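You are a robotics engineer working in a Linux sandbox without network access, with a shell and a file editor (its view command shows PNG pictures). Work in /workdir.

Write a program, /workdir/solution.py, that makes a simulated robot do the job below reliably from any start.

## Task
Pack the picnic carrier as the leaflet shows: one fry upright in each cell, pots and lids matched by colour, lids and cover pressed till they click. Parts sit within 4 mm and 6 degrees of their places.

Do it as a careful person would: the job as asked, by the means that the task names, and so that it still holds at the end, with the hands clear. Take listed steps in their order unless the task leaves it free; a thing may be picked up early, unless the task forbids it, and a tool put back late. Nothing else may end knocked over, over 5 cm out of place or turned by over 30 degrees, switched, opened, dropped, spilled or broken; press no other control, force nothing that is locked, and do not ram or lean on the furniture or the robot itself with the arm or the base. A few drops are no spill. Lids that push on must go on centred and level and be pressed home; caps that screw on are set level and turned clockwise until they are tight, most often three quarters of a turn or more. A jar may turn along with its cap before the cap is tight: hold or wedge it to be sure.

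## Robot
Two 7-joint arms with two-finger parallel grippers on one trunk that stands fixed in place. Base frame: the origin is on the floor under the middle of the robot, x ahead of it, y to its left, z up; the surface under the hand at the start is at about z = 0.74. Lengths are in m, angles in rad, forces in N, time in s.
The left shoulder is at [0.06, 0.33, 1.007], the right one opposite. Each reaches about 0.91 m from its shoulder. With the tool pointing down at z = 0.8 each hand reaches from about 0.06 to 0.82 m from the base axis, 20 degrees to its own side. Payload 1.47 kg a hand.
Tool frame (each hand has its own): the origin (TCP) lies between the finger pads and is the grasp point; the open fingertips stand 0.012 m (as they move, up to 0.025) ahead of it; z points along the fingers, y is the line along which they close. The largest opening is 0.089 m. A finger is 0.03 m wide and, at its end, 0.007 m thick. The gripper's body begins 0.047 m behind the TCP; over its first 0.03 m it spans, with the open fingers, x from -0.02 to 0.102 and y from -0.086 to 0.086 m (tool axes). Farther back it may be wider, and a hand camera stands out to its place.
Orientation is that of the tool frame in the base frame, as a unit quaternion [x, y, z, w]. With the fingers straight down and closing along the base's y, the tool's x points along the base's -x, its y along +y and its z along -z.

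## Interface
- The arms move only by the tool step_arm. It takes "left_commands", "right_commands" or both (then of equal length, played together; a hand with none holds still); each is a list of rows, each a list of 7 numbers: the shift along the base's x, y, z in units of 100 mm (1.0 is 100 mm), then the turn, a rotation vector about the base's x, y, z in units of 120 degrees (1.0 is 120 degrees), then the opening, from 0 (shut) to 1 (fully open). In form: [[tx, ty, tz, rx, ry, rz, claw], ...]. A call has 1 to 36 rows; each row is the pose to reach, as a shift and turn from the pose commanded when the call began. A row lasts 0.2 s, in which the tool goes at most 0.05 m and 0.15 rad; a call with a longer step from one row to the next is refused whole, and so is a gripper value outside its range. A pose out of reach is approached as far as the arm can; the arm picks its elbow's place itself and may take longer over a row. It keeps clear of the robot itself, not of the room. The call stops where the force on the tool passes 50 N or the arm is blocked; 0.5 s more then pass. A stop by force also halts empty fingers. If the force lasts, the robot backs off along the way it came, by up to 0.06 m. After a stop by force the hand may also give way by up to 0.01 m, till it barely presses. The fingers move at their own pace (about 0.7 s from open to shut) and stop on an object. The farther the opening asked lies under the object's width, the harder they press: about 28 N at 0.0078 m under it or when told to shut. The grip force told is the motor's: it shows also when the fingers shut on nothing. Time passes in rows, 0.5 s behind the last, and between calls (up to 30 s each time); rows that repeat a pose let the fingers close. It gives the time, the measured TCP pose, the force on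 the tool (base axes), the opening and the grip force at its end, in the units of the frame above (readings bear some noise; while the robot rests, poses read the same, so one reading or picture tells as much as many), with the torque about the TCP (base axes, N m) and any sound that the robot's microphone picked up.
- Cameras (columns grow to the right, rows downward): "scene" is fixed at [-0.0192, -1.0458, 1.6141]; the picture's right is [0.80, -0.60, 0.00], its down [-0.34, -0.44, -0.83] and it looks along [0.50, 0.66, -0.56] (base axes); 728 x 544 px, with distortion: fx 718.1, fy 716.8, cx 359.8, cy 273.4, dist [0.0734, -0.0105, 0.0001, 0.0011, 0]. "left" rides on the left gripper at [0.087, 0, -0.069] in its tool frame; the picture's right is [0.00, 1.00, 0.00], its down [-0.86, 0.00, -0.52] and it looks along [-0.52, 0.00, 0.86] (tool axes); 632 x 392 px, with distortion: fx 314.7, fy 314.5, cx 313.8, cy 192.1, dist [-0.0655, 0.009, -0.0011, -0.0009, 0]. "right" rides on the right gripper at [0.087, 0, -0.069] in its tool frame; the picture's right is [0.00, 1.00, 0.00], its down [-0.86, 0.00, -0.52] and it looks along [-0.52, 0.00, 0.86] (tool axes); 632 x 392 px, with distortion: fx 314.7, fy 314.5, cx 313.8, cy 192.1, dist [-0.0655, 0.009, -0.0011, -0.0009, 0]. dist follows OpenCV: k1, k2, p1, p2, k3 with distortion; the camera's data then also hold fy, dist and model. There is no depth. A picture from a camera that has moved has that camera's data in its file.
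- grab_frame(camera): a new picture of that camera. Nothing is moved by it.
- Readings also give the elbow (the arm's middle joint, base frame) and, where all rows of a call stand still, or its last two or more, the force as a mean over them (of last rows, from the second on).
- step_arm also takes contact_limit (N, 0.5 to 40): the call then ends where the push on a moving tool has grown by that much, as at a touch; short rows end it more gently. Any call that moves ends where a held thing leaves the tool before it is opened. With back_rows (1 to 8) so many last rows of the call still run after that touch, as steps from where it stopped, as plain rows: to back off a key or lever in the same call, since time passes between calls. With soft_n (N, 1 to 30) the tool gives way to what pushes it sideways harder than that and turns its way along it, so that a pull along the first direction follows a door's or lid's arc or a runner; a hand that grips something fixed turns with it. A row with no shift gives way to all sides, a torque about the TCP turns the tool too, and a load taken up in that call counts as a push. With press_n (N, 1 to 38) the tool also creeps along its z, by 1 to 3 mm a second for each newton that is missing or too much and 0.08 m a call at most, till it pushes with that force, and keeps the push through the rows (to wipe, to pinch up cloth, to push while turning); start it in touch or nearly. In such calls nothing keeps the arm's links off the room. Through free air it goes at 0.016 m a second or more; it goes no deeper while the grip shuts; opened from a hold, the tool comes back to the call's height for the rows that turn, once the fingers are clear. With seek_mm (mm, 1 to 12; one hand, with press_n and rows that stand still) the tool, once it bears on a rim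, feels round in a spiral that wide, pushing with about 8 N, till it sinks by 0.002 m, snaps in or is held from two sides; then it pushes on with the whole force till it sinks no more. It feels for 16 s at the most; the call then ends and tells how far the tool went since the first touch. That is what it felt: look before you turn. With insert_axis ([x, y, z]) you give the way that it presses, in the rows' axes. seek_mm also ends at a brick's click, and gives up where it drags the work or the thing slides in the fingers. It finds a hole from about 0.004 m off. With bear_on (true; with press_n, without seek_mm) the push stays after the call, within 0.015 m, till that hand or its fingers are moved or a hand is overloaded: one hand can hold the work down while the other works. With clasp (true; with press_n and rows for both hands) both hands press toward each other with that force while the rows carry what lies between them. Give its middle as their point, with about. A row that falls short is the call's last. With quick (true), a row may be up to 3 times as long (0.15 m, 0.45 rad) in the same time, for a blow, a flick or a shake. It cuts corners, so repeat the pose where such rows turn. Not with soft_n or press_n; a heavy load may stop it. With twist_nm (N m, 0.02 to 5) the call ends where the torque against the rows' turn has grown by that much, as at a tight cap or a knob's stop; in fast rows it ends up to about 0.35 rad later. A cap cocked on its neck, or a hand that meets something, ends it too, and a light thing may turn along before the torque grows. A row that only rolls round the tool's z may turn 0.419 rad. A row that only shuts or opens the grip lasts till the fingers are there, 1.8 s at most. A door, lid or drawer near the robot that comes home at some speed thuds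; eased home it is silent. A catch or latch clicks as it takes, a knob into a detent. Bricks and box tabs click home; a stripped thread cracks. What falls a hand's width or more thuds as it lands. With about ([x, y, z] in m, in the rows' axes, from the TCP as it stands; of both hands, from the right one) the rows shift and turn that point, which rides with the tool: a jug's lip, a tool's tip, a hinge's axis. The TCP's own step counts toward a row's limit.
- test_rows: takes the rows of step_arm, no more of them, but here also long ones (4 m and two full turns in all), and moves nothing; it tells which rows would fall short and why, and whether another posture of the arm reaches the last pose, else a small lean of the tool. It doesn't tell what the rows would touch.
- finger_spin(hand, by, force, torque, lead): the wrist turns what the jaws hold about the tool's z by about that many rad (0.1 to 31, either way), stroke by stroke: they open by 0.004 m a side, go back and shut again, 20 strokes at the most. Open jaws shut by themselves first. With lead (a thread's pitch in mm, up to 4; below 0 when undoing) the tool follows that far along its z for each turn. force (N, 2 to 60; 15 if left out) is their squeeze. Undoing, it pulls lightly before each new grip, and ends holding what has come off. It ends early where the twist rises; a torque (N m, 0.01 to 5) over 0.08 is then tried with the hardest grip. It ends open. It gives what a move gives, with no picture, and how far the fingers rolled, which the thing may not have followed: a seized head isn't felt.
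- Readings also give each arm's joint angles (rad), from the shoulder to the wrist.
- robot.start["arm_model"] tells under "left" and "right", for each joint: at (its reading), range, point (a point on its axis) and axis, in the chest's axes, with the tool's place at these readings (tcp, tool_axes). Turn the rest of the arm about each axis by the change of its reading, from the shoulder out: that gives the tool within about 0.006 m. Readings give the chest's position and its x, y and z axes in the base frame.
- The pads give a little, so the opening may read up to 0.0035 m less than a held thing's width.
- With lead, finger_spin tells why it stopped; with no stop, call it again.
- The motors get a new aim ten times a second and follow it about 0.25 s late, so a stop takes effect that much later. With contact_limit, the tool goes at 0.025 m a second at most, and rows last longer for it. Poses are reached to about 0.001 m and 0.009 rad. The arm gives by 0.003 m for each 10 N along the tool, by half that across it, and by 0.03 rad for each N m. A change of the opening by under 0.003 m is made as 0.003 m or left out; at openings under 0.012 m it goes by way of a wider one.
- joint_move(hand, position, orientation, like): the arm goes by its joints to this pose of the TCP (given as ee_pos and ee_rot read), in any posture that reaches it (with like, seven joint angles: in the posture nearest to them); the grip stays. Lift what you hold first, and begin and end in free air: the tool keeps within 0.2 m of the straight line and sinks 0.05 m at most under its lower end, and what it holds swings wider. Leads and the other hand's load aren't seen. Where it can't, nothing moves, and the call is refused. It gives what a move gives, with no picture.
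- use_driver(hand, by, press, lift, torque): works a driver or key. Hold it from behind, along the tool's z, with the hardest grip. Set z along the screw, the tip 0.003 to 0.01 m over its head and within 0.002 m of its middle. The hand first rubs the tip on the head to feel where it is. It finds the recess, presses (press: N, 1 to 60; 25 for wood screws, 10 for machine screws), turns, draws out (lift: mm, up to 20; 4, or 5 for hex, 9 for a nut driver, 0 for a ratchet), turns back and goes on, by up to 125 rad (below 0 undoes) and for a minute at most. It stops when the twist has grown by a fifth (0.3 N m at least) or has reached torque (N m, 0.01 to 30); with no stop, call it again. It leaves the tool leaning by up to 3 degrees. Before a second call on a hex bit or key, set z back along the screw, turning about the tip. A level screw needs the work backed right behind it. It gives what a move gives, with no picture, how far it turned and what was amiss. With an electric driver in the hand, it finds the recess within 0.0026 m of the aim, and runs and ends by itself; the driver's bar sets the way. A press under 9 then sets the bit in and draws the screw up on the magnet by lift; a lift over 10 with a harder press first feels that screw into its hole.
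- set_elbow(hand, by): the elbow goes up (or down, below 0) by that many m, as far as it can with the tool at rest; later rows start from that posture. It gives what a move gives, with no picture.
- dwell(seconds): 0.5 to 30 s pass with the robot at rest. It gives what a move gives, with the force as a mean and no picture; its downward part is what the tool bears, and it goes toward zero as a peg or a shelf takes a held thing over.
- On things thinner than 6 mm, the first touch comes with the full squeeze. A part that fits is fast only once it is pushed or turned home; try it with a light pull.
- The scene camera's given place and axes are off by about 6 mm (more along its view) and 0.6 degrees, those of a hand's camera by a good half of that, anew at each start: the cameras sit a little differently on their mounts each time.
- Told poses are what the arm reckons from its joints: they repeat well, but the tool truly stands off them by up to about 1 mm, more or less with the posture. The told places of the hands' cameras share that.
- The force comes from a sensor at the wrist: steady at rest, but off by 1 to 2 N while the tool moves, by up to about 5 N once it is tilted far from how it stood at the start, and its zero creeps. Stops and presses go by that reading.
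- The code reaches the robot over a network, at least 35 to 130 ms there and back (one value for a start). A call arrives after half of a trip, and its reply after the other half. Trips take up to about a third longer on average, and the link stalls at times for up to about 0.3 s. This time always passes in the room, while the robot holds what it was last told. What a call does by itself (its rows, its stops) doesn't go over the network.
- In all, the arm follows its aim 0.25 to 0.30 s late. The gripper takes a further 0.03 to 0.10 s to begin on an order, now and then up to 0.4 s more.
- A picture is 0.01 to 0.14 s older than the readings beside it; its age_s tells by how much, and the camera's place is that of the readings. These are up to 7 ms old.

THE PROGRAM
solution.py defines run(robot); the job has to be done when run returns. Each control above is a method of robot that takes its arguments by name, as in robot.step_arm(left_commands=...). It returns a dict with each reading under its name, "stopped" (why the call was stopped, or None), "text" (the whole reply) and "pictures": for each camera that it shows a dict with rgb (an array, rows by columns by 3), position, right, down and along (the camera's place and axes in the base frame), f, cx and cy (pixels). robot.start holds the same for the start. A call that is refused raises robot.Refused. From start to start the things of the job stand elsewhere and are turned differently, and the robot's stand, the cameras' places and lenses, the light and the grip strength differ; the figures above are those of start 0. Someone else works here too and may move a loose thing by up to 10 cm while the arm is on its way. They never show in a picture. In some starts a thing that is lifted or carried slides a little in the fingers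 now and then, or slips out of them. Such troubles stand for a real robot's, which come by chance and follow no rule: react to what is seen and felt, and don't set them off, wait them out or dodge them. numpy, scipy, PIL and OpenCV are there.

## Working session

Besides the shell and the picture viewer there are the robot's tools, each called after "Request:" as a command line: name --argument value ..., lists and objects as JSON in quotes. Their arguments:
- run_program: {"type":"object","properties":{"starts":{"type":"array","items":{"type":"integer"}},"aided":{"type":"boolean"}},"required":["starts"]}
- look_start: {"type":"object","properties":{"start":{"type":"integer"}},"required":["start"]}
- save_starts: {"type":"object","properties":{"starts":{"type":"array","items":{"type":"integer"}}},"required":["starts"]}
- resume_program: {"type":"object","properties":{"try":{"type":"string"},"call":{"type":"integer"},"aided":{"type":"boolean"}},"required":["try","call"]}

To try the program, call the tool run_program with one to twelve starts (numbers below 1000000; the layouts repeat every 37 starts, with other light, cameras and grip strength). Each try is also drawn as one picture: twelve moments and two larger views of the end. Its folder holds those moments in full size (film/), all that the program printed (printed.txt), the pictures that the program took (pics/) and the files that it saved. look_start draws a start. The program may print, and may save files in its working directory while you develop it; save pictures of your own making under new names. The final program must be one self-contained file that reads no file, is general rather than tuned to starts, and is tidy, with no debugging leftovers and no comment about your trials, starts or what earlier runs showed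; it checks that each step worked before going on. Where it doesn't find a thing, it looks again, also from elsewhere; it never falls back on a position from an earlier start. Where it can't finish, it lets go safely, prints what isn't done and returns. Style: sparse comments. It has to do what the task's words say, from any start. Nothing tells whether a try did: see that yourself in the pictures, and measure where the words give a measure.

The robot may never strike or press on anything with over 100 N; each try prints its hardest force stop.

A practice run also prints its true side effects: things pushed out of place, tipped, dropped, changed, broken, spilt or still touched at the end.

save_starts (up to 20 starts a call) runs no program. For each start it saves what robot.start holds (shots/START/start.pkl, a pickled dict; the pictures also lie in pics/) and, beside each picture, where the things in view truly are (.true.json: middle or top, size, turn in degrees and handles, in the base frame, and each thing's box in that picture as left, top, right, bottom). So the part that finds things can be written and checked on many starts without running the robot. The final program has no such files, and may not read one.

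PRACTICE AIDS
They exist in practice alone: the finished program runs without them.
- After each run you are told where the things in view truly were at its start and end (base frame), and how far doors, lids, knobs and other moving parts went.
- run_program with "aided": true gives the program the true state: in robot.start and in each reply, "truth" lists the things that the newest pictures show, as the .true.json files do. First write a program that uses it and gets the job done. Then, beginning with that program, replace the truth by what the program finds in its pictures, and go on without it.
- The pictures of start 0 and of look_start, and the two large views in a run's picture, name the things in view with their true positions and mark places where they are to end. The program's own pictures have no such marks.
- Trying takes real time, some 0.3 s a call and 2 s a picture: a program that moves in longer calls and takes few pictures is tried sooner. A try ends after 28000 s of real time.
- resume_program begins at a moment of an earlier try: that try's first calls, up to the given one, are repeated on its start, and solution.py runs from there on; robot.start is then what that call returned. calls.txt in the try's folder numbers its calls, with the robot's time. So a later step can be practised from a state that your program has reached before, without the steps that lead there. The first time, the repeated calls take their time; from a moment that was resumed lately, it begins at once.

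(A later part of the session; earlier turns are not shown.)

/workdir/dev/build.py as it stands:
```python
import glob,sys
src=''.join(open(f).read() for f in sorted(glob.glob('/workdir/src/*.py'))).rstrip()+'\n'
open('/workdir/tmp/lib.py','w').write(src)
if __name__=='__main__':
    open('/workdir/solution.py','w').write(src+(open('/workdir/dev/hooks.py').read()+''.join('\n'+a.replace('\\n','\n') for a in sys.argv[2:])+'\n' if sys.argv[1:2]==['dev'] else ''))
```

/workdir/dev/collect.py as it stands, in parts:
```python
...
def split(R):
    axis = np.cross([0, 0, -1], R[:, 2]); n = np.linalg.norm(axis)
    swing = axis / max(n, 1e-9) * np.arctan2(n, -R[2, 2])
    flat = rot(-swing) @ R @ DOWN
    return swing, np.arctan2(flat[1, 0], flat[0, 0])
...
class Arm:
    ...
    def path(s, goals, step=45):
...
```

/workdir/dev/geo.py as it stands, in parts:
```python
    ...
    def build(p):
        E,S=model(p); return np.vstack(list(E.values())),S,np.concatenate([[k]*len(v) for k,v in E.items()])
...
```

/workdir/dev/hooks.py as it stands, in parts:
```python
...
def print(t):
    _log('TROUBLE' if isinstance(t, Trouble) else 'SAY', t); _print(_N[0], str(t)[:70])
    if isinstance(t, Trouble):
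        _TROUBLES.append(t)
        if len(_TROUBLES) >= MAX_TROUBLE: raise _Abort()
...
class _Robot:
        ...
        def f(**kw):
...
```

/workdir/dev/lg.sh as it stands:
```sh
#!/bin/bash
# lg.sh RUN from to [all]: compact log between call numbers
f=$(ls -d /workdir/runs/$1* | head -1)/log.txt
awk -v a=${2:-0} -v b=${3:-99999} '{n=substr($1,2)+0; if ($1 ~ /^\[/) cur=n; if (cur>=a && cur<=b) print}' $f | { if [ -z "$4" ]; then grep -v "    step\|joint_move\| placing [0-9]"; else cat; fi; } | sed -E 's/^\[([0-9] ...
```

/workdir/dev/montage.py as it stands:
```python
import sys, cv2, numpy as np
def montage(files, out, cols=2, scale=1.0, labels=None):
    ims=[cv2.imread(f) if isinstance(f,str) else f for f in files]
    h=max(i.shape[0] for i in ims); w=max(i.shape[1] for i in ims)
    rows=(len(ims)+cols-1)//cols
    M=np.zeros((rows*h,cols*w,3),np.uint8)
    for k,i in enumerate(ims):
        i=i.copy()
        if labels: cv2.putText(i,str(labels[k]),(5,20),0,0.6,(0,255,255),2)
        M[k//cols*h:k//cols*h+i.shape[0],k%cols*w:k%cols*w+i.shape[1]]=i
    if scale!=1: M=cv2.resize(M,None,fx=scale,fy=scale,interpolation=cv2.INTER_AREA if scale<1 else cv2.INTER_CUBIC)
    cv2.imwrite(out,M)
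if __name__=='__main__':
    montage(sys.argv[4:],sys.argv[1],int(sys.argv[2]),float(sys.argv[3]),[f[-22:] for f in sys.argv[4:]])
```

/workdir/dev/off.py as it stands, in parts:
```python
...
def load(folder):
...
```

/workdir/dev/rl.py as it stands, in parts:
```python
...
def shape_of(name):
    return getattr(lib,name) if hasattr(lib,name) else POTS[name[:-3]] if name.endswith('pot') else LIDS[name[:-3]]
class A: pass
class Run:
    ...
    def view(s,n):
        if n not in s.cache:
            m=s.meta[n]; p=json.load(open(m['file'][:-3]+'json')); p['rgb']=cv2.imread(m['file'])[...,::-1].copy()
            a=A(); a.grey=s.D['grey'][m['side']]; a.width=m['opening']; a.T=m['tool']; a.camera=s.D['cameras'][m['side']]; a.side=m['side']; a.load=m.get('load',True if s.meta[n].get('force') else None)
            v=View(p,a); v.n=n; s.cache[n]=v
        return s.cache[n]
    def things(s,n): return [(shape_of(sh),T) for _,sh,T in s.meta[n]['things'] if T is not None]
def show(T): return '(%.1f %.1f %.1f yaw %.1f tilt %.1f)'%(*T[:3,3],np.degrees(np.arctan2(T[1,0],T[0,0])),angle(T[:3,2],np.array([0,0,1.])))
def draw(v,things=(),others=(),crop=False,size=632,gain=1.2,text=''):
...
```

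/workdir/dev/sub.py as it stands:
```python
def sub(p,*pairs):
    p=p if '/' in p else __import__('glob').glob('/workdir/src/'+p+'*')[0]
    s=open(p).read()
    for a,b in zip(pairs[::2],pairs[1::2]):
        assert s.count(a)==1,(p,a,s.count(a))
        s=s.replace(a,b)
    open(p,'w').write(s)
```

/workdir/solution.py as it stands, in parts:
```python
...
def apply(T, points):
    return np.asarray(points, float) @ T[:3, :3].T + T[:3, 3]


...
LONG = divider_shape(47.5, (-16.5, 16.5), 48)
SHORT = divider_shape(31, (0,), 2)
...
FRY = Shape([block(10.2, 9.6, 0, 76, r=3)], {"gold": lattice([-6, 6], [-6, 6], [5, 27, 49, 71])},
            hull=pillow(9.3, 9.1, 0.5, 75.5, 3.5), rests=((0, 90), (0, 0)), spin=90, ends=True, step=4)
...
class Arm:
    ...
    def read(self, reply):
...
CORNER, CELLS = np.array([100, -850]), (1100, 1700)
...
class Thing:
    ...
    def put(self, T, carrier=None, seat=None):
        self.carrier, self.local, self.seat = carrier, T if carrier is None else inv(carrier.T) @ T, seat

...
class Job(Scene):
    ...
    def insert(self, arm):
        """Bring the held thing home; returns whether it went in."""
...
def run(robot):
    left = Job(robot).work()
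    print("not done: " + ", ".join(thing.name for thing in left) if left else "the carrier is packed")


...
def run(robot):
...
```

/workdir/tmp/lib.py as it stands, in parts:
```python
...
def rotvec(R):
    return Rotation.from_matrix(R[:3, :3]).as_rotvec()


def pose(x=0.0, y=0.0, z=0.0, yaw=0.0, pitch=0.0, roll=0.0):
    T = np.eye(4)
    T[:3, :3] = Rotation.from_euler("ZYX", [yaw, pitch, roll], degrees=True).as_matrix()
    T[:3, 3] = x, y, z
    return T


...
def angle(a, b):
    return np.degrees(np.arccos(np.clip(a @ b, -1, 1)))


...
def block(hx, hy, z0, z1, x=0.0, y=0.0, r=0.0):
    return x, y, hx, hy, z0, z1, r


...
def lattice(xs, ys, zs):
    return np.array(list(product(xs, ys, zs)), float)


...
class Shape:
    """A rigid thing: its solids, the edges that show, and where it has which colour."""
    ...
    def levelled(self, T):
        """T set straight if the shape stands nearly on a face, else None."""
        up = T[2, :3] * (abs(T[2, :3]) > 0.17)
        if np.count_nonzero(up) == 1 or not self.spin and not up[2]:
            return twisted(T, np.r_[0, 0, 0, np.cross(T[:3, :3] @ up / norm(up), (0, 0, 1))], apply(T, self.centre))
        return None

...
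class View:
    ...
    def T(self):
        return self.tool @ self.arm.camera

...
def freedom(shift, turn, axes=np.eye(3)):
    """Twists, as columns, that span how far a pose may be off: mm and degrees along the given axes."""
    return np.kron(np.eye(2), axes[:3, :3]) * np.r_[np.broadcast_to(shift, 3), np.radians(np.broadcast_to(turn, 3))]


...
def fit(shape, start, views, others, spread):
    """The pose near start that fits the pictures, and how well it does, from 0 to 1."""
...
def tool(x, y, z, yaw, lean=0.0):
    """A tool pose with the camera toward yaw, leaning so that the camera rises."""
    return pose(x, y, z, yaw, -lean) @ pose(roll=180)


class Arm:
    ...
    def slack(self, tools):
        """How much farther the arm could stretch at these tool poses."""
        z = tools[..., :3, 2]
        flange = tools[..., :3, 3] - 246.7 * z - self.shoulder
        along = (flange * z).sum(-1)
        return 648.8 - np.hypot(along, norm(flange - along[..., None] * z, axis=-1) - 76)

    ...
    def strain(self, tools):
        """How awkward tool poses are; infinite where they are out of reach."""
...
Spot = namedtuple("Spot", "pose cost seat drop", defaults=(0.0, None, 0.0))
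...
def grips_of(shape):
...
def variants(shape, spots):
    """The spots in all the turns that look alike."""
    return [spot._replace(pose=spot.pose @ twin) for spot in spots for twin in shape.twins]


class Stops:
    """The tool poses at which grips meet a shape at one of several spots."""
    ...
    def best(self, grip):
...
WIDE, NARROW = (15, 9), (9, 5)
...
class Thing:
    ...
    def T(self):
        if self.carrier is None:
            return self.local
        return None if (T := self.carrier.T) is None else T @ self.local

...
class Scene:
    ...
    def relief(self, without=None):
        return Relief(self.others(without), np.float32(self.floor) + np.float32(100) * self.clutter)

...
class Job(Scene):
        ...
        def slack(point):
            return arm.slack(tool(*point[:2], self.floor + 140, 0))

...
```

```bash
cd /workdir && cat > dev/fr.py <<'E'
import sys,glob,re,pickle,numpy as np
np.set_printoptions(suppress=True,precision=1,linewidth=200)
rows=[]
for r in sorted(glob.glob('/workdir/runs/'+sys.argv[1]+'*')):
    D=pickle.load(open(r+'/dev.pkl','rb')); M={m['n']:m for m in D['meta']}
    for l in open(r+'/log.txt'):
        n=re.match(r'\[(\d+)',l); n=int(n[1]) if n else 0
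        if ' placing ' in l and 'NONE' not in l: pl=l.split('placing')[1].split(); nn=n
        if 'took w' in l: w=l.split()[4]
        if 'descend short' in l: sh=l.split()[4]
        if 'insert True' in l: sh0=sh
        m=re.match(r'\[(\d+) .*inspect fry ([\d.]+) local .*TRUE off \[(.*?)\] yaw (\S+) tilt (\S+)',l)
        if m:
            d=np.array(m[3].split(),float); T=M[nn]['tool']; y=T[:3,1].copy(); y[2]=0; y/=np.linalg.norm(y); x=T[:3,0]-y*(T[:3,0]@y); x[2]=0; x/=np.linalg.norm(x)
            g=[f for f in D['fits'] if f['who']=='grip' and f['n']==nn]; e=g[0]['err'] if g and g[0]['err'] is not None else np.zeros(3)*np.nan
            print(r.split('start')[-1],n,'w',w,'lean',pl[2],'drop',pl[10],'short',sh0,'x %.1f y %.1f'%(d@x,d@y),'yaw',m[4],'| held true-est x %.1f y %.1f z %.1f'%(-e@x,-e@y,-e[2]))
E
python dev/fr.py 016; python - <<'E'
import pickle
D=pickle.load(open('/workdir/runs/016_start8/dev.pkl','rb'))
print([t for t in D['meta'][-1]['truth'] if 'zucch' in t['name']][:3])
E
```

```text
0 367 w 19.9 lean -30 drop 0 short 7.0 x 2.1 y -2.5 yaw -1 | held true-est x 2.1 y -1.7 z -3.3
0 389 w 19.1 lean -45 drop 0 short 7.9 x 2.1 y -4.7 yaw 0 | held true-est x 1.8 y -2.3 z -4.3
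0 414 w 19.5 lean -30 drop 0 short 3.1 x 1.9 y -1.7 yaw 0 | held true-est x 0.8 y -1.0 z -2.3
0 435 w 19.9 lean -30 drop 0 short 3.4 x 0.5 y 0.9 yaw -8 | held true-est x 1.3 y 0.3 z 0.2
13 378 w 19.6 lean -24 drop 0 short 44.8 x -28.7 y -2.8 yaw 0 | held true-est x 9.5 y 0.3 z 3.9
18 367 w 18.8 lean -60 drop 18 short 0.3 x -1.3 y 1.3 yaw -1 | held true-est x 1.0 y -0.0 z -0.3
18 386 w 18.0 lean 59 drop 18 short -0.2 x -0.9 y 0.2 yaw -1 | held true-est x -1.7 y 0.2 z 1.0
18 409 w 19.6 lean -60 drop 18 short -0.2 x -2.2 y 0.2 yaw 0 | held true-est x 1.0 y 0.2 z 0.0
18 431 w 19.2 lean -45 drop 18 short -0.2 x -0.5 y -0.7 yaw 1 | held true-est x -0.0 y -0.2 z -0.3
18 453 w 18.4 lean -45 drop 18 short -0.0 x -1.2 y -0.8 yaw 1 | held true-est x -0.4 y 0.2 z -1.3
18 475 w 18.8 lean -30 drop 18 short 0.1 x -0.3 y -0.4 yaw -1 | held true-est x -0.7 y -0.2 z -1.0
26 367 w 18.5 lean 61 drop 0 short 3.5 x 0.3 y -2.6 yaw 0 | held true-est x 0.7 y -0.7 z -2.4
26 389 w 19.2 lean 61 drop 0 short 0.8 x 0.2 y -0.5 yaw 0 | held true-est x 0.7 y -0.8 z 0.4
26 411 w 18.0 lean 61 drop 6 short -0.1 x 0.1 y -0.3 yaw 0 | held true-est x 0.3 y -0.0 z 1.2
26 435 w 17.5 lean -45 drop 0 short 3.2 x -0.4 y -2.4 yaw 0 | held true-est x -2.2 y -0.8 z -2.0
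26 459 w 20.0 lean -30 drop 18 short -0.2 x -3.2 y -0.3 yaw 0 | held true-est x -1.3 y 0.3 z -1.5
26 485 w 17.5 lean -30 drop 18 short -0.2 x -0.1 y -0.4 yaw 0 | held true-est x -1.4 y -0.6 z -2.0
3 370 w 19.6 lean 60 drop 6 short 0.3 x -0.5 y -0.6 yaw 0 | held true-est x -1.2 y 0.2 z 1.5
3 391 w 20.0 lean 60 drop 18 short 0.4 x 4.5 y -2.3 yaw 1 | held true-est x -0.7 y -0.3 z 0.1
3 410 w 19.6 lean -45 drop 6 short -0.3 x 1.6 y -1.7 yaw 1 | held true-est x 0.7 y 0.5 z -0.4
3 432 w 19.6 lean -45 drop 18 short -0.3 x 0.5 y -1.6 yaw 0 | held true-est x 0.2 y 0.3 z 0.8
3 458 w 20.0 lean -30 drop 0 short 3.7 x -2.5 y -1.8 yaw 1 | held true-est x 0.5 y -0.5 z -0.8
3 480 w 20.0 lean -45 drop 6 short -0.3 x -0.4 y -2.5 yaw 0 | held true-est x 1.3 y -1.2 z -0.1
34 526 w 19.2 lean 61 drop 0 short 5.9 x -0.2 y -2.1 yaw -2 | held true-est x 0.4 y -3.2 z -2.4
34 572 w 18.9 lean 60 drop 0 short 3.6 x 0.0 y 0.5 yaw 0 | held true-est x 0.2 y -0.2 z -1.5
34 596 w 19.2 lean 61 drop 6 short 0.6 x 1.7 y -2.3 yaw 0 | held true-est x 1.4 y -2.4 z -2.4
34 621 w 18.2 lean -45 drop 18 short 0.4 x 0.1 y 2.8 yaw -2 | held true-est x -0.4 y 1.4 z 0.3
34 644 w 19.8 lean -45 drop 18 short -0.3 x -3.6 y 2.0 yaw 0 | held true-est x 1.0 y 0.5 z -0.4
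34 666 w 18.9 lean -30 drop 18 short 0.0 x -1.1 y 0.3 yaw 0 | held true-est x 0.7 y 0.5 z -0.1
5 373 w 18.5 lean -30 drop 0 short 4.1 x 0.4 y -2.2 yaw 0 | held true-est x -0.9 y -1.3 z -2.1
5 412 w 18.8 lean -45 drop 0 short 2.0 x -1.4 y -1.3 yaw 1 | held true-est x -2.9 y -0.2 z 0.5
5 433 w 18.8 lean -30 drop 0 short 3.7 x -0.1 y -3.1 yaw 1 | held true-est x -1.0 y -1.5 z -1.6
5 473 w 18.2 lean 61 drop 12 short 0.6 x 0.4 y -0.4 yaw 0 | held true-est x 0.4 y -0.9 z -0.9
8 369 w 18.8 lean 60 drop 18 short -0.1 x 5.0 y -0.7 yaw 0 | held true-est x 0.3 y 0.2 z 0.8
8 388 w 20.0 lean -30 drop 18 short -0.0 x -4.6 y -1.4 yaw -1 | held true-est x -0.7 y -0.8 z -1.7
8 410 w 19.2 lean -30 drop 0 short 3.8 x 0.1 y -0.1 yaw 0 | held true-est x 0.3 y 0.4 z -0.9
8 435 w 18.4 lean -45 drop 18 short -0.3 x -0.6 y -0.5 yaw 0 | held true-est x -0.1 y 0.7 z 0.3
8 461 w 20.0 lean -30 drop 18 short -0.3 x -5.0 y -1.1 yaw 1 | held true-est x -1.4 y -0.4 z -0.4
8 483 w 19.2 lean -45 drop 18 short -0.3 x -0.2 y -0.6 yaw 0 | held true-est x 0.4 y -0.4 z -0.9
[{'name': 'zucchini fry', 'centre': [0.588, 0.042, 0.788], 'size': [0.021, 0.019, 0.076], 'yaw': -168.0, 'tilt': 180, 'foot_top_z': [0.75, 0.826]}, {'name': 'zucchini fry', 'centre': [0.58, 0.084, 0.788], 'size': [0.021, 0.019, 0.076], 'yaw': -169.0, 'tilt': 0, 'foot_top_z': [0.75, 0.826]}, {'name': 'zucchini fry', 'centre': [0.554, 0.04, 0.788], 'size': [0.021, 0.019, 0.076], 'yaw': 102.0, 'tilt': 0, 'foot_top_z': [0.75, 0.826]}]
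```

```bash
cd /workdir && python dev/rl.py 016_start13 2 760 361:grip 365:grip 373:grip 378:FRY
```

```text
(no output)
```

View /workdir/tmp/o.png

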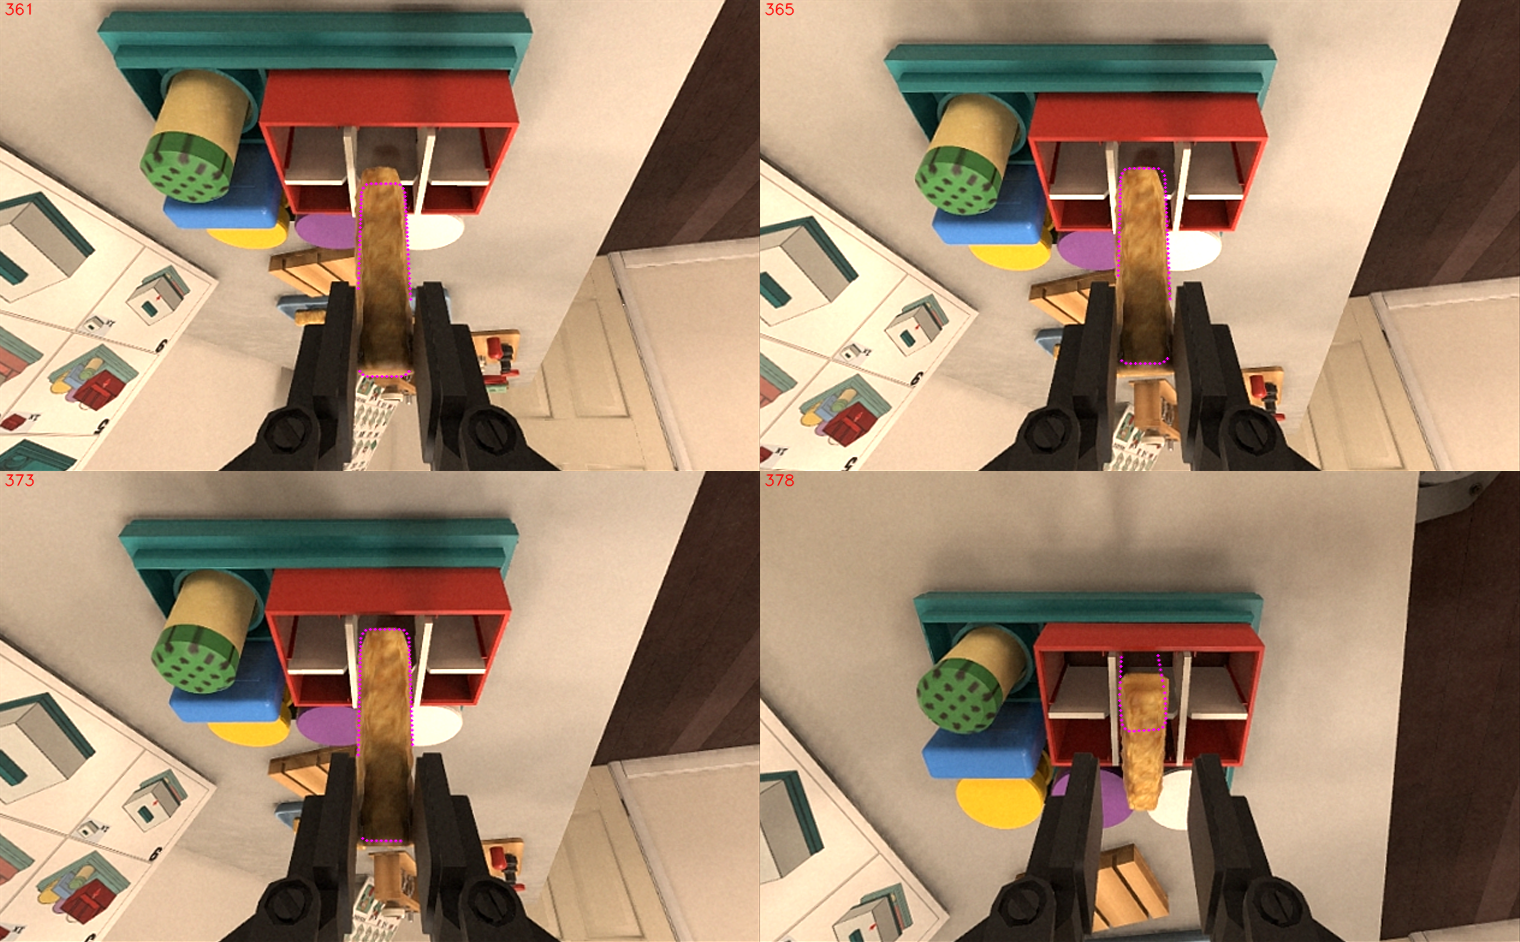

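```bash
cd /workdir
cat > dev/state.py <<'E'
class _Fake:
    def __init__(s, robot): s.r = robot
def _restore(job, S):
    for a in job.arms: a.camera, a.grey, a.floor = S['cameras'][a.side], S['grey'][a.side], S['floors'][a.side]
    m = S['meta']; arm = next(a for a in job.arms if a.side == m['side']); job.active = arm; job.floor = arm.floor
    job.bare, job.clutter = (np.unpackbits(S[k])[:CELLS[0] * CELLS[1]].reshape(CELLS) > 0 for k in ('bare', 'clutter'))
    arm.wish = m['opening'] if not m['load'] else 0
    for t, (_, _, T) in zip(job.things, m['things']):
        if T is None: t.last = job.base.centre; continue
        t.put(T)
        seat = next((k for k, s in enumerate(t.seats) if t.home.T is not None and norm(apply(t.home.T @ s, t.shape.centre) - t.centre) < 9), None)
        if m['load'] == t.name and arm.load is None and norm(t.centre - m['tool'][:3, 3]) < 100: t.carrier, t.local, arm.load, arm.hold = arm, inv(m['tool']) @ T, t, m['opening']
        elif seat is not None: t.put(T, t.home, seat)
        elif t.shape is FRY and norm(t.centre - job.tray.centre) < 115: t.put(T, job.tray)
        elif t.shape in (LONG, SHORT) and norm(t.centre - job.rack.centre) < 60: t.put(T, job.rack)
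E
cat > dev/res.py <<'E'
import sys,pickle,zlib,base64,glob,subprocess
D=pickle.load(open(glob.glob('/workdir/runs/'+sys.argv[1]+'*')[0]+'/dev.pkl','rb'))
m=min(D['meta'],key=lambda m:abs(m['n']-int(sys.argv[2])))
S=dict({k:D[k] for k in ('cameras','grey','floors','bare','clutter')},meta=dict(m,truth=None))
code=open('/workdir/dev/state.py').read()+'''
import zlib as _z, base64 as _b
_S = _pickle.loads(_z.decompress(_b.b64decode(%r)))
_N[0] = %d
_ainit = Arm.__init__
def _a(s, robot, side):
    robot.start.setdefault('pictures', {}); robot.start['pictures'] = {**robot.start['pictures'], side: dict(right=[1, 0, 0], down=[0, 1, 0], along=[0, 0, 1], position=[0, 0, 0])}
    _ainit(s, robot, side)
Arm.__init__ = _a
def _survey(s):
    _restore(s, _S); s._skip = [t for t in s.parts if t.seat is not None]; AFTER(s)
def AFTER(s): pass
Job.survey = _survey
_pack = Job.pack
def _p(s, t):
    if t in s._skip: s._skip.remove(t); return True
    return _pack(s, t)
Job.pack = _p
'''%(base64.b64encode(zlib.compress(pickle.dumps(S))),m['n']-1)
subprocess.run(['python','/workdir/dev/build.py','dev'])
open('/workdir/solution.py','a').write(code+''.join('\n'+(open(a).read() if a.endswith('.py') else a.replace('\\n','\n')) for a in sys.argv[3:])+'\n')
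print('resume at call',m['n']-1,m['side'],m['load'])
E
python - <<'E'
import sys; sys.path.insert(0,'dev')
from sub import sub
sub('dev/rl.py',"    def things(s,n)","""    def job(s,n):
        m=s.meta[min(s.meta,key=lambda k:abs(k-n))]; r=A(); r.start=pickle.load(open('/workdir/shots/0/start.pkl','rb')); j=Job(r)
        for a in j.arms: a.T=a.rest
        g=dict(vars(lib)); exec(open('/workdir/dev/state.py').read(),g); g['_restore'](j,dict(s.D,meta=m))
        j.active.T=m['tool']; j.active.width=m['opening']; j.active.joints=m['q']; return j
    def things(s,n)""")
E
sed -n '480,486p' runs/016_start8/calls.txt | cut -c1-150; tail -3 runs/016_start8/calls.txt | cut -c1-150; ls runs/016_start8; W=150 dev/lg.sh 016_start7 200 | tail -22
```

```text
480 886.9 s step_arm
481 889.7 s step_arm
482 890.8 s dwell
483 890.8 s grab_frame
484 897.6 s step_arm
485 899.6 s step_arm
486 903.7 s joint_move
583 1151.0 s step_arm
584 1152.0 s dwell
585 1152.1 s grab_frame
calls.txt
chart.png
dev.pkl
film
film.png
log.txt
pics
printed.txt
solution.py
259 refit BASE q 0.85 d [0.6 -0.4 0] err [-0.9 0.1 0.2]
259 refit HOLDER q 0.90 d [-0.1 0.5 0] r [0 0 0.3] err [-0.2 -0.1 0.2]
259 inspect holder 1.00 local (-30.5 -27.6 6.0 yaw 0.3 tilt 0.0) TRUE off [-0.9 0.6 0] yaw 1 tilt 0
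259 PACKED holder True
262 refit BASE q 0.87 d [0 -0.1 0] err [-0.9 0 0.2]
262 refit HOLDER q 0.90 d [0 0.1 0] err [-0.2 -0.1 0.2]
265 descend short -0.4
266 took w 5.6 q [-0.1 1 0.9 1.4 -0.8 1.1 -0.8]
272 refit BASE q 0.85 d [1.4 0.1 0.1] r [0 0 0.8] err [-0.2 -0.3 0.2]
272 refit HOLDER q 0.93 d [-0.3 0.4 0] err [-0.2 -0.5 0.2]
272 inspect holder 1.00 local (-31.0 -27.9 6.0 yaw 0.2 tilt 0.0) TRUE off [-0.5 1.1 0] yaw 0 tilt 0
272 DRAWN base (651.8 -59.3 740.2 yaw -83.9 tilt 0.0)
272 PACK long divider (825.7 95.9 745.9 yaw -99.9 tilt 0.0)
272 TROUBLE no grip on the long divider
273 TROUBLE no grip on the long divider
274 TROUBLE no grip on the long divider
275 TROUBLE no grip on the long divider
276 TROUBLE no grip on the long divider
277 TROUBLE no grip on the long divider
278 TROUBLE no grip on the long divider
278 ABORT
278 END
```

```bash
cd /workdir && cat > tmp/t2.py <<'E'
import sys; sys.path.insert(0,'/workdir/dev')
from rl import *
R=Run('016_start7'); j=R.job(272)
t=j.long; print(show(t.T),show(j.rack.T),show(j.leaflet.T),[show(s.T) for s in j.shorts], t.carrier is j.rack)
rel=j.relief(t); g=grips_of(LONG)[0]
for a in j.arms:
  for tilt in range(-36,37,4):
    spots=variants(LONG,[Spot(t.T @ pose(z=44, roll=tilt) @ pose(z=-44))])
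    poses=np.array([s.pose for s in spots]); gi,si=np.nonzero(g.tools[:,:3,2]@poses[:,2,:3].T<-0.48); tools=poses[si]@g.tools[gi]
    sl=np.minimum(a.slack(tools),a.slack(pose(z=45)@tools)+4)
    st=a.strain(tools); S=Stops(a,LONG,g,spots,rel,WIDE); ok=np.nonzero(np.isfinite(S.bounds))[0]
    b=min([S.best(k).cost for k in ok[np.argsort(S.bounds[ok])][:40]],default=np.inf)
    if sl.max()>-10: print(a.side,tilt,'slack max %.0f'%sl.max(),np.isfinite(st).sum(),len(ok),b)
im=np.clip((rel.maps[0]-738)*3,0,255).astype(np.uint8)[400:900,650:1150][::-1,::-1]
cv2.imwrite('tmp/o.png',np.hstack([cv2.cvtColor(cv2.resize(im,(600,600)),8),cv2.resize(draw(R.view(min(R.meta,key=lambda k:abs(k-20)))),(967,600))]))
E
python tmp/t2.py
```

```text
(825.7 95.9 745.9 yaw -99.9 tilt 0.0) (786.3 102.7 739.9 yaw -99.9 tilt 0.0) (883.3 -128.8 744.6 yaw -3.9 tilt 30.0) ['(786.3 102.7 745.9 yaw -99.9 tilt 0.0)', '(746.9 109.6 745.9 yaw -99.9 tilt 0.0)'] True
left 16 slack max 1 0 0 inf
left 20 slack max 17 948 769 inf
left 24 slack max 33 1440 950 inf
left 28 slack max 48 0 0 inf
left 32 slack max 61 0 0 inf
left 36 slack max 73 0 0 inf
right 8 slack max -4 0 0 inf
right 12 slack max 4 0 0 inf
right 16 slack max 11 200 172 4.127695511790483
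right 20 slack max 19 292 289 2.982888733693431
right 24 slack max 27 452 449 2.266780478060581
right 28 slack max 34 0 0 inf
right 32 slack max 40 0 0 inf
right 36 slack max 46 0 0 inf
```

View /workdir/tmp/o.png

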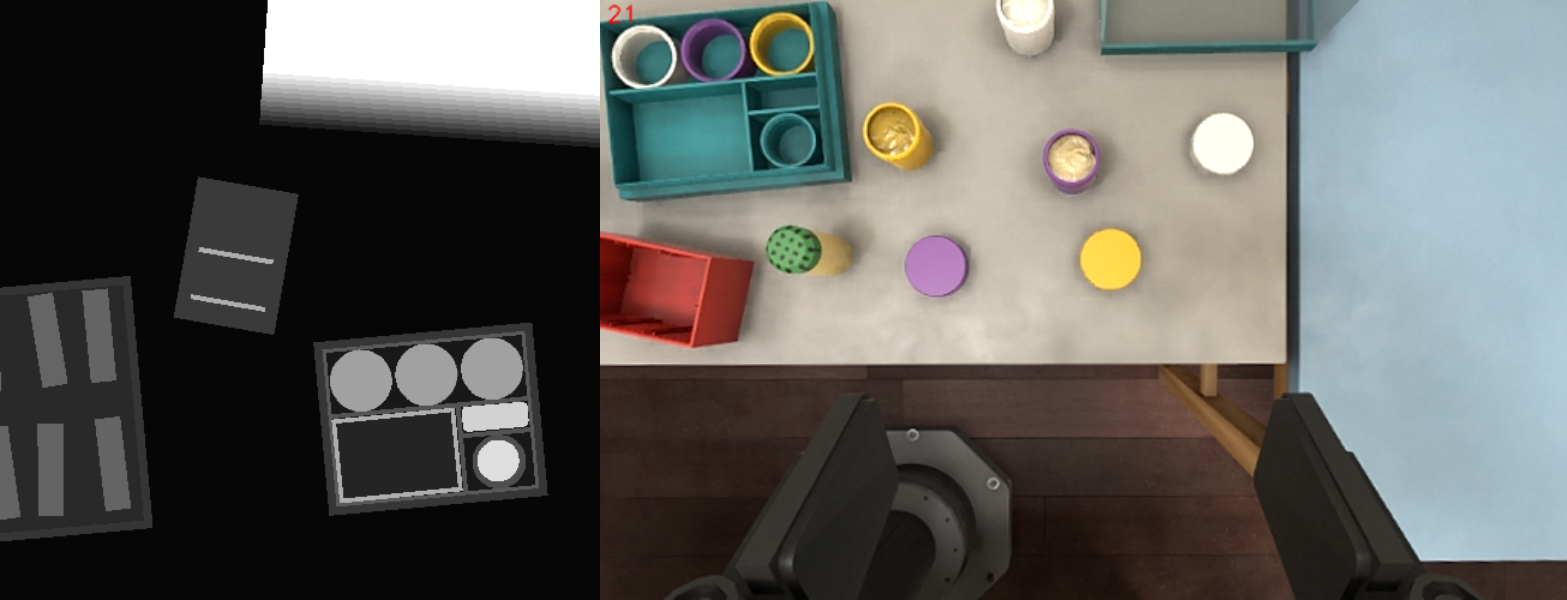

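```bash
cd /workdir && cat > tmp/t3.py <<'E'
import sys; sys.path.insert(0,'/workdir/dev')
from rl import *
out=[]; ims=[]
for s in (0,3,5,8,18,26,34):
    R=Run('016_start%d'%s)
    for k,f in enumerate(R.fits):
        m=R.meta[f['views'][0]]
        if f['shape']=='FRY' and f['who']=='refit' and abs(f['T'][2,2])>0.9 and f['err'] is not None and R.fits[k-1]['shape']=='HOLDER':
            h=R.fits[k-1]; vs=[R.view(n) for n in f['views']]; oth=[(shape_of(n),t) for n,t in f['others']]
            T0=FRY.levelled(f['T'])
            T,q=fit(FRY,T0,vs,oth,freedom((5,5,0),(0,0,10)))
            e=f['err']+apply(T,FRY.centre)-apply(f['U'],FRY.centre)-h['err']
            ray=apply(T,FRY.centre)-vs[0].T[:3,3]
            a=ray[:2]/norm(ray[:2]); 
            out.append([e[:2]@a,e[:2]@(a[::-1]*(1,-1)),angle(ray/norm(ray),np.array([0,0,-1.])),q*100,np.degrees(rotvec(T@inv(T0)))[2]])
            if len(ims)<24: ims.append(draw(vs[0],[(FRY,T)],oth,crop=True,size=190))
out=np.array(out); print(out.T); print(out.mean(0),out.std(0))
cv2.imwrite('tmp/o.png',np.vstack([np.hstack(ims[i:i+8]) for i in (0,8,16)]))
E
python tmp/t3.py
```

```text
[[ 0.5  0.9  2.2  2.2  2.6  1.   3.   3.5 -2.5 -1.7  1.1  1.   1.3  0.7  0.6  0.9  0.2  2.8  0.7 -1.1  0.7 -0.3  1.   0.7  0.8  1.   0.7  0.9 -0.   0.5  0.6  0.9 -0.4 -0.1 -0.8  1.9  1.7  0.3]
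 [-1.9 -1.4 -0.5 -0.7  2.1  0.9 -1.5 -2.4  0.8 -0.7 -1.2 -0.7 -1.6 -0.5  0.9 -0.9  0.6  0.7 -1.5  1.5  0.7  0.4 -0.7  0.5 -0.8  0.9 -0.1 -0.7 -0.1 -0.5 -0.7 -0.5 -0.5 -1.2  0.   0.5  0.3  1.5]
 [27.9 28.1 27.5 28.5  3.2  3.9 27.8 28.3 27.4 27.5 28.5 27.5 28.8  2.6  4.3 29.  27.7 28.3 29.2 27.4 28.6  2.5 28.1 27.9 27.9 27.8  3.2  3.2  2.7 28.3 28.8 28.   1.6  2.1  2.2 28.6 29.6 28.8]
 [52.8 52.1 49.9 52.2 52.2 48.7 48.2 53.5 46.3 55.3 63.4 58.5 58.1 49.8 60.6 59.7 50.4 46.1 61.1 44.6 50.7 58.1 57.2 62.7 59.8 50.  56.5 47.7 45.2 49.7 50.4 61.5 49.4 52.5 52.3 45.8 61.1 51.8]
 [ 0.6 -0.8  1.4  1.9  5.4  0.8 -4.3 -2.1 -1.1  3.7  1.5 -0.8  0.4 -2.6  2.7  0.7 -8.4  2.7  0.5  0.4  0.2  3.7 -0.9  0.1 -0.8 -1.  -4.  -1.6  3.4  5.9  1.1  9.4 -2.8  1.4 -2.5  6.1 -1.  -0.6]]
[ 0.8 -0.2 20.9 53.3  0.5] [ 1.2  1.  11.5  5.4  3.2]
```

View /workdir/tmp/o.png

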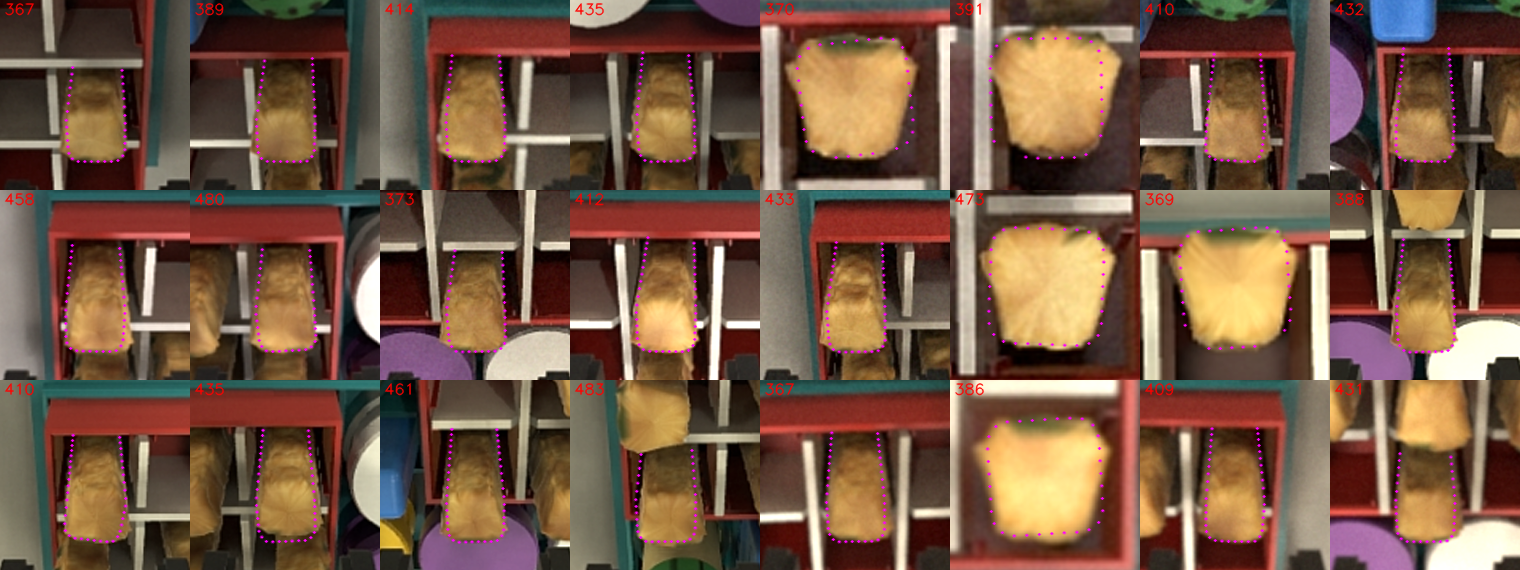

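```bash
cd /workdir && cat > tmp/t3.py <<'E'
import sys; sys.path.insert(0,'/workdir/dev')
from rl import *
def tip(pts,z0=60):
    hull=np.array([(s*x,y,z) for x,y in pts for s in (-1,1) for z in (z0,74.5)])
    return Shape([block(10.2,9.6,0,76,r=3)],{'gold':lattice([-4,4],[-4,4],[75])},hull=hull,spin=360)
D=[]
for s in (0,3,5,8,13,18,26,34):
    R=Run('016_start%d'%s)
    for k,f in enumerate(R.fits):
        if f['shape']=='FRY' and f['who']=='refit' and abs(f['T'][2,2])>0.9 and R.fits[k-1]['shape']=='HOLDER':
            h=R.fits[k-1]; vs=[R.view(n) for n in f['views']]; oth=[(shape_of(n),t) for n,t in f['others']]
            c=apply(f['T'],FRY.centre); ray=c-vs[0].T[:3,3]
            cell=min((h['U']@pose(x,y,4) for x in (0,-33,33) for y in (-16.5,16.5)),key=lambda T:norm(T[:2,3]-c[:2]))
            tr=min((t for t in R.meta[f['views'][0]]['truth'] if 'zucch' in t['name']),key=lambda t:norm(np.array(t['centre'])*1000-c))
            D.append((vs,oth,cell,np.array(tr['centre'])*1000+h['err'],tr['yaw'],angle(ray/norm(ray),np.array([0,0,-1.])),s))
for name,pts in dict(a=[(7.5,-9.2),(10.2,-5.5),(7,8),(5,9.2)],b=[(8,-9),(10,-6),(7.3,7.5),(5,8.8)]).items():
  for z0 in (50,):
    S=tip(pts,z0); out=[]; ims=[]
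    for vs,oth,cell,c,yaw,ang,s in D:
        if ang>10 and s!=13: continue
        r=[fit(S,cell@pose(yaw=a),vs,oth,freedom((6,6,0),(0,0,12))) for a in (0,90,180,270)]; T,q=max(r,key=lambda x:x[1])
        ray=c-vs[0].T[:3,3]; x=vs[0].tool[:2,1]; e=T[:2,3]-c[:2]
        out.append([e@x,e@(x[::-1]*(1,-1)),q*100,sorted(x[1] for x in r)[-2]*100,(np.degrees(np.arctan2(T[1,0],T[0,0]))-yaw+45)%90-45])
        ims.append(draw(vs[0],[(S,T)],oth,crop=True,size=240))
    out=np.array(out); print(name,z0); print(out.T)
cv2.imwrite('tmp/o.png',np.vstack([np.hstack(ims[i:i+6]) for i in (0,6)]))
E
python tmp/t3.py
```

```text
a 50
[[  1.9   2.2  -0.3   0.9   2.3   0.1   0.4  -1.   -0.3  -0.3  -0.5   0.1]
 [ -1.8  -0.7   0.1   1.3 -28.4   1.2   0.2   0.4   0.8   0.6   0.5   0.8]
 [ 65.1  70.5  73.5  71.8  49.   70.7  73.9  71.   72.2  68.8  76.2  79. ]
 [ 51.9  58.   53.2  53.2  48.5  57.4  61.   53.4  51.3  55.9  51.3  55.2]
 [ -1.7  -1.4  -2.2  -0.7   0.1  -0.5  -2.2  -0.8  -0.2  -2.2   1.   -2.3]]
b 50
[[  1.9   2.3  -0.2   1.    2.4   0.1   0.5  -0.9  -0.3  -0.2  -0.5   0.1]
 [ -1.4  -0.7   0.5   1.3 -28.6   1.7   0.6   0.8   1.4   1.1   1.1   1.2]
 [ 78.   69.8  72.4  79.5  55.8  80.3  74.6  72.5  80.6  72.2  69.8  76.7]
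 [ 50.3  59.7  49.   54.4  48.   54.2  47.4  52.2  51.5  56.3  54.3  53.1]
 [ -1.8  -1.9  -1.8  -1.    0.4  -2.1  -1.1  -1.3  -1.8  -2.2  -0.4  -2.6]]
```

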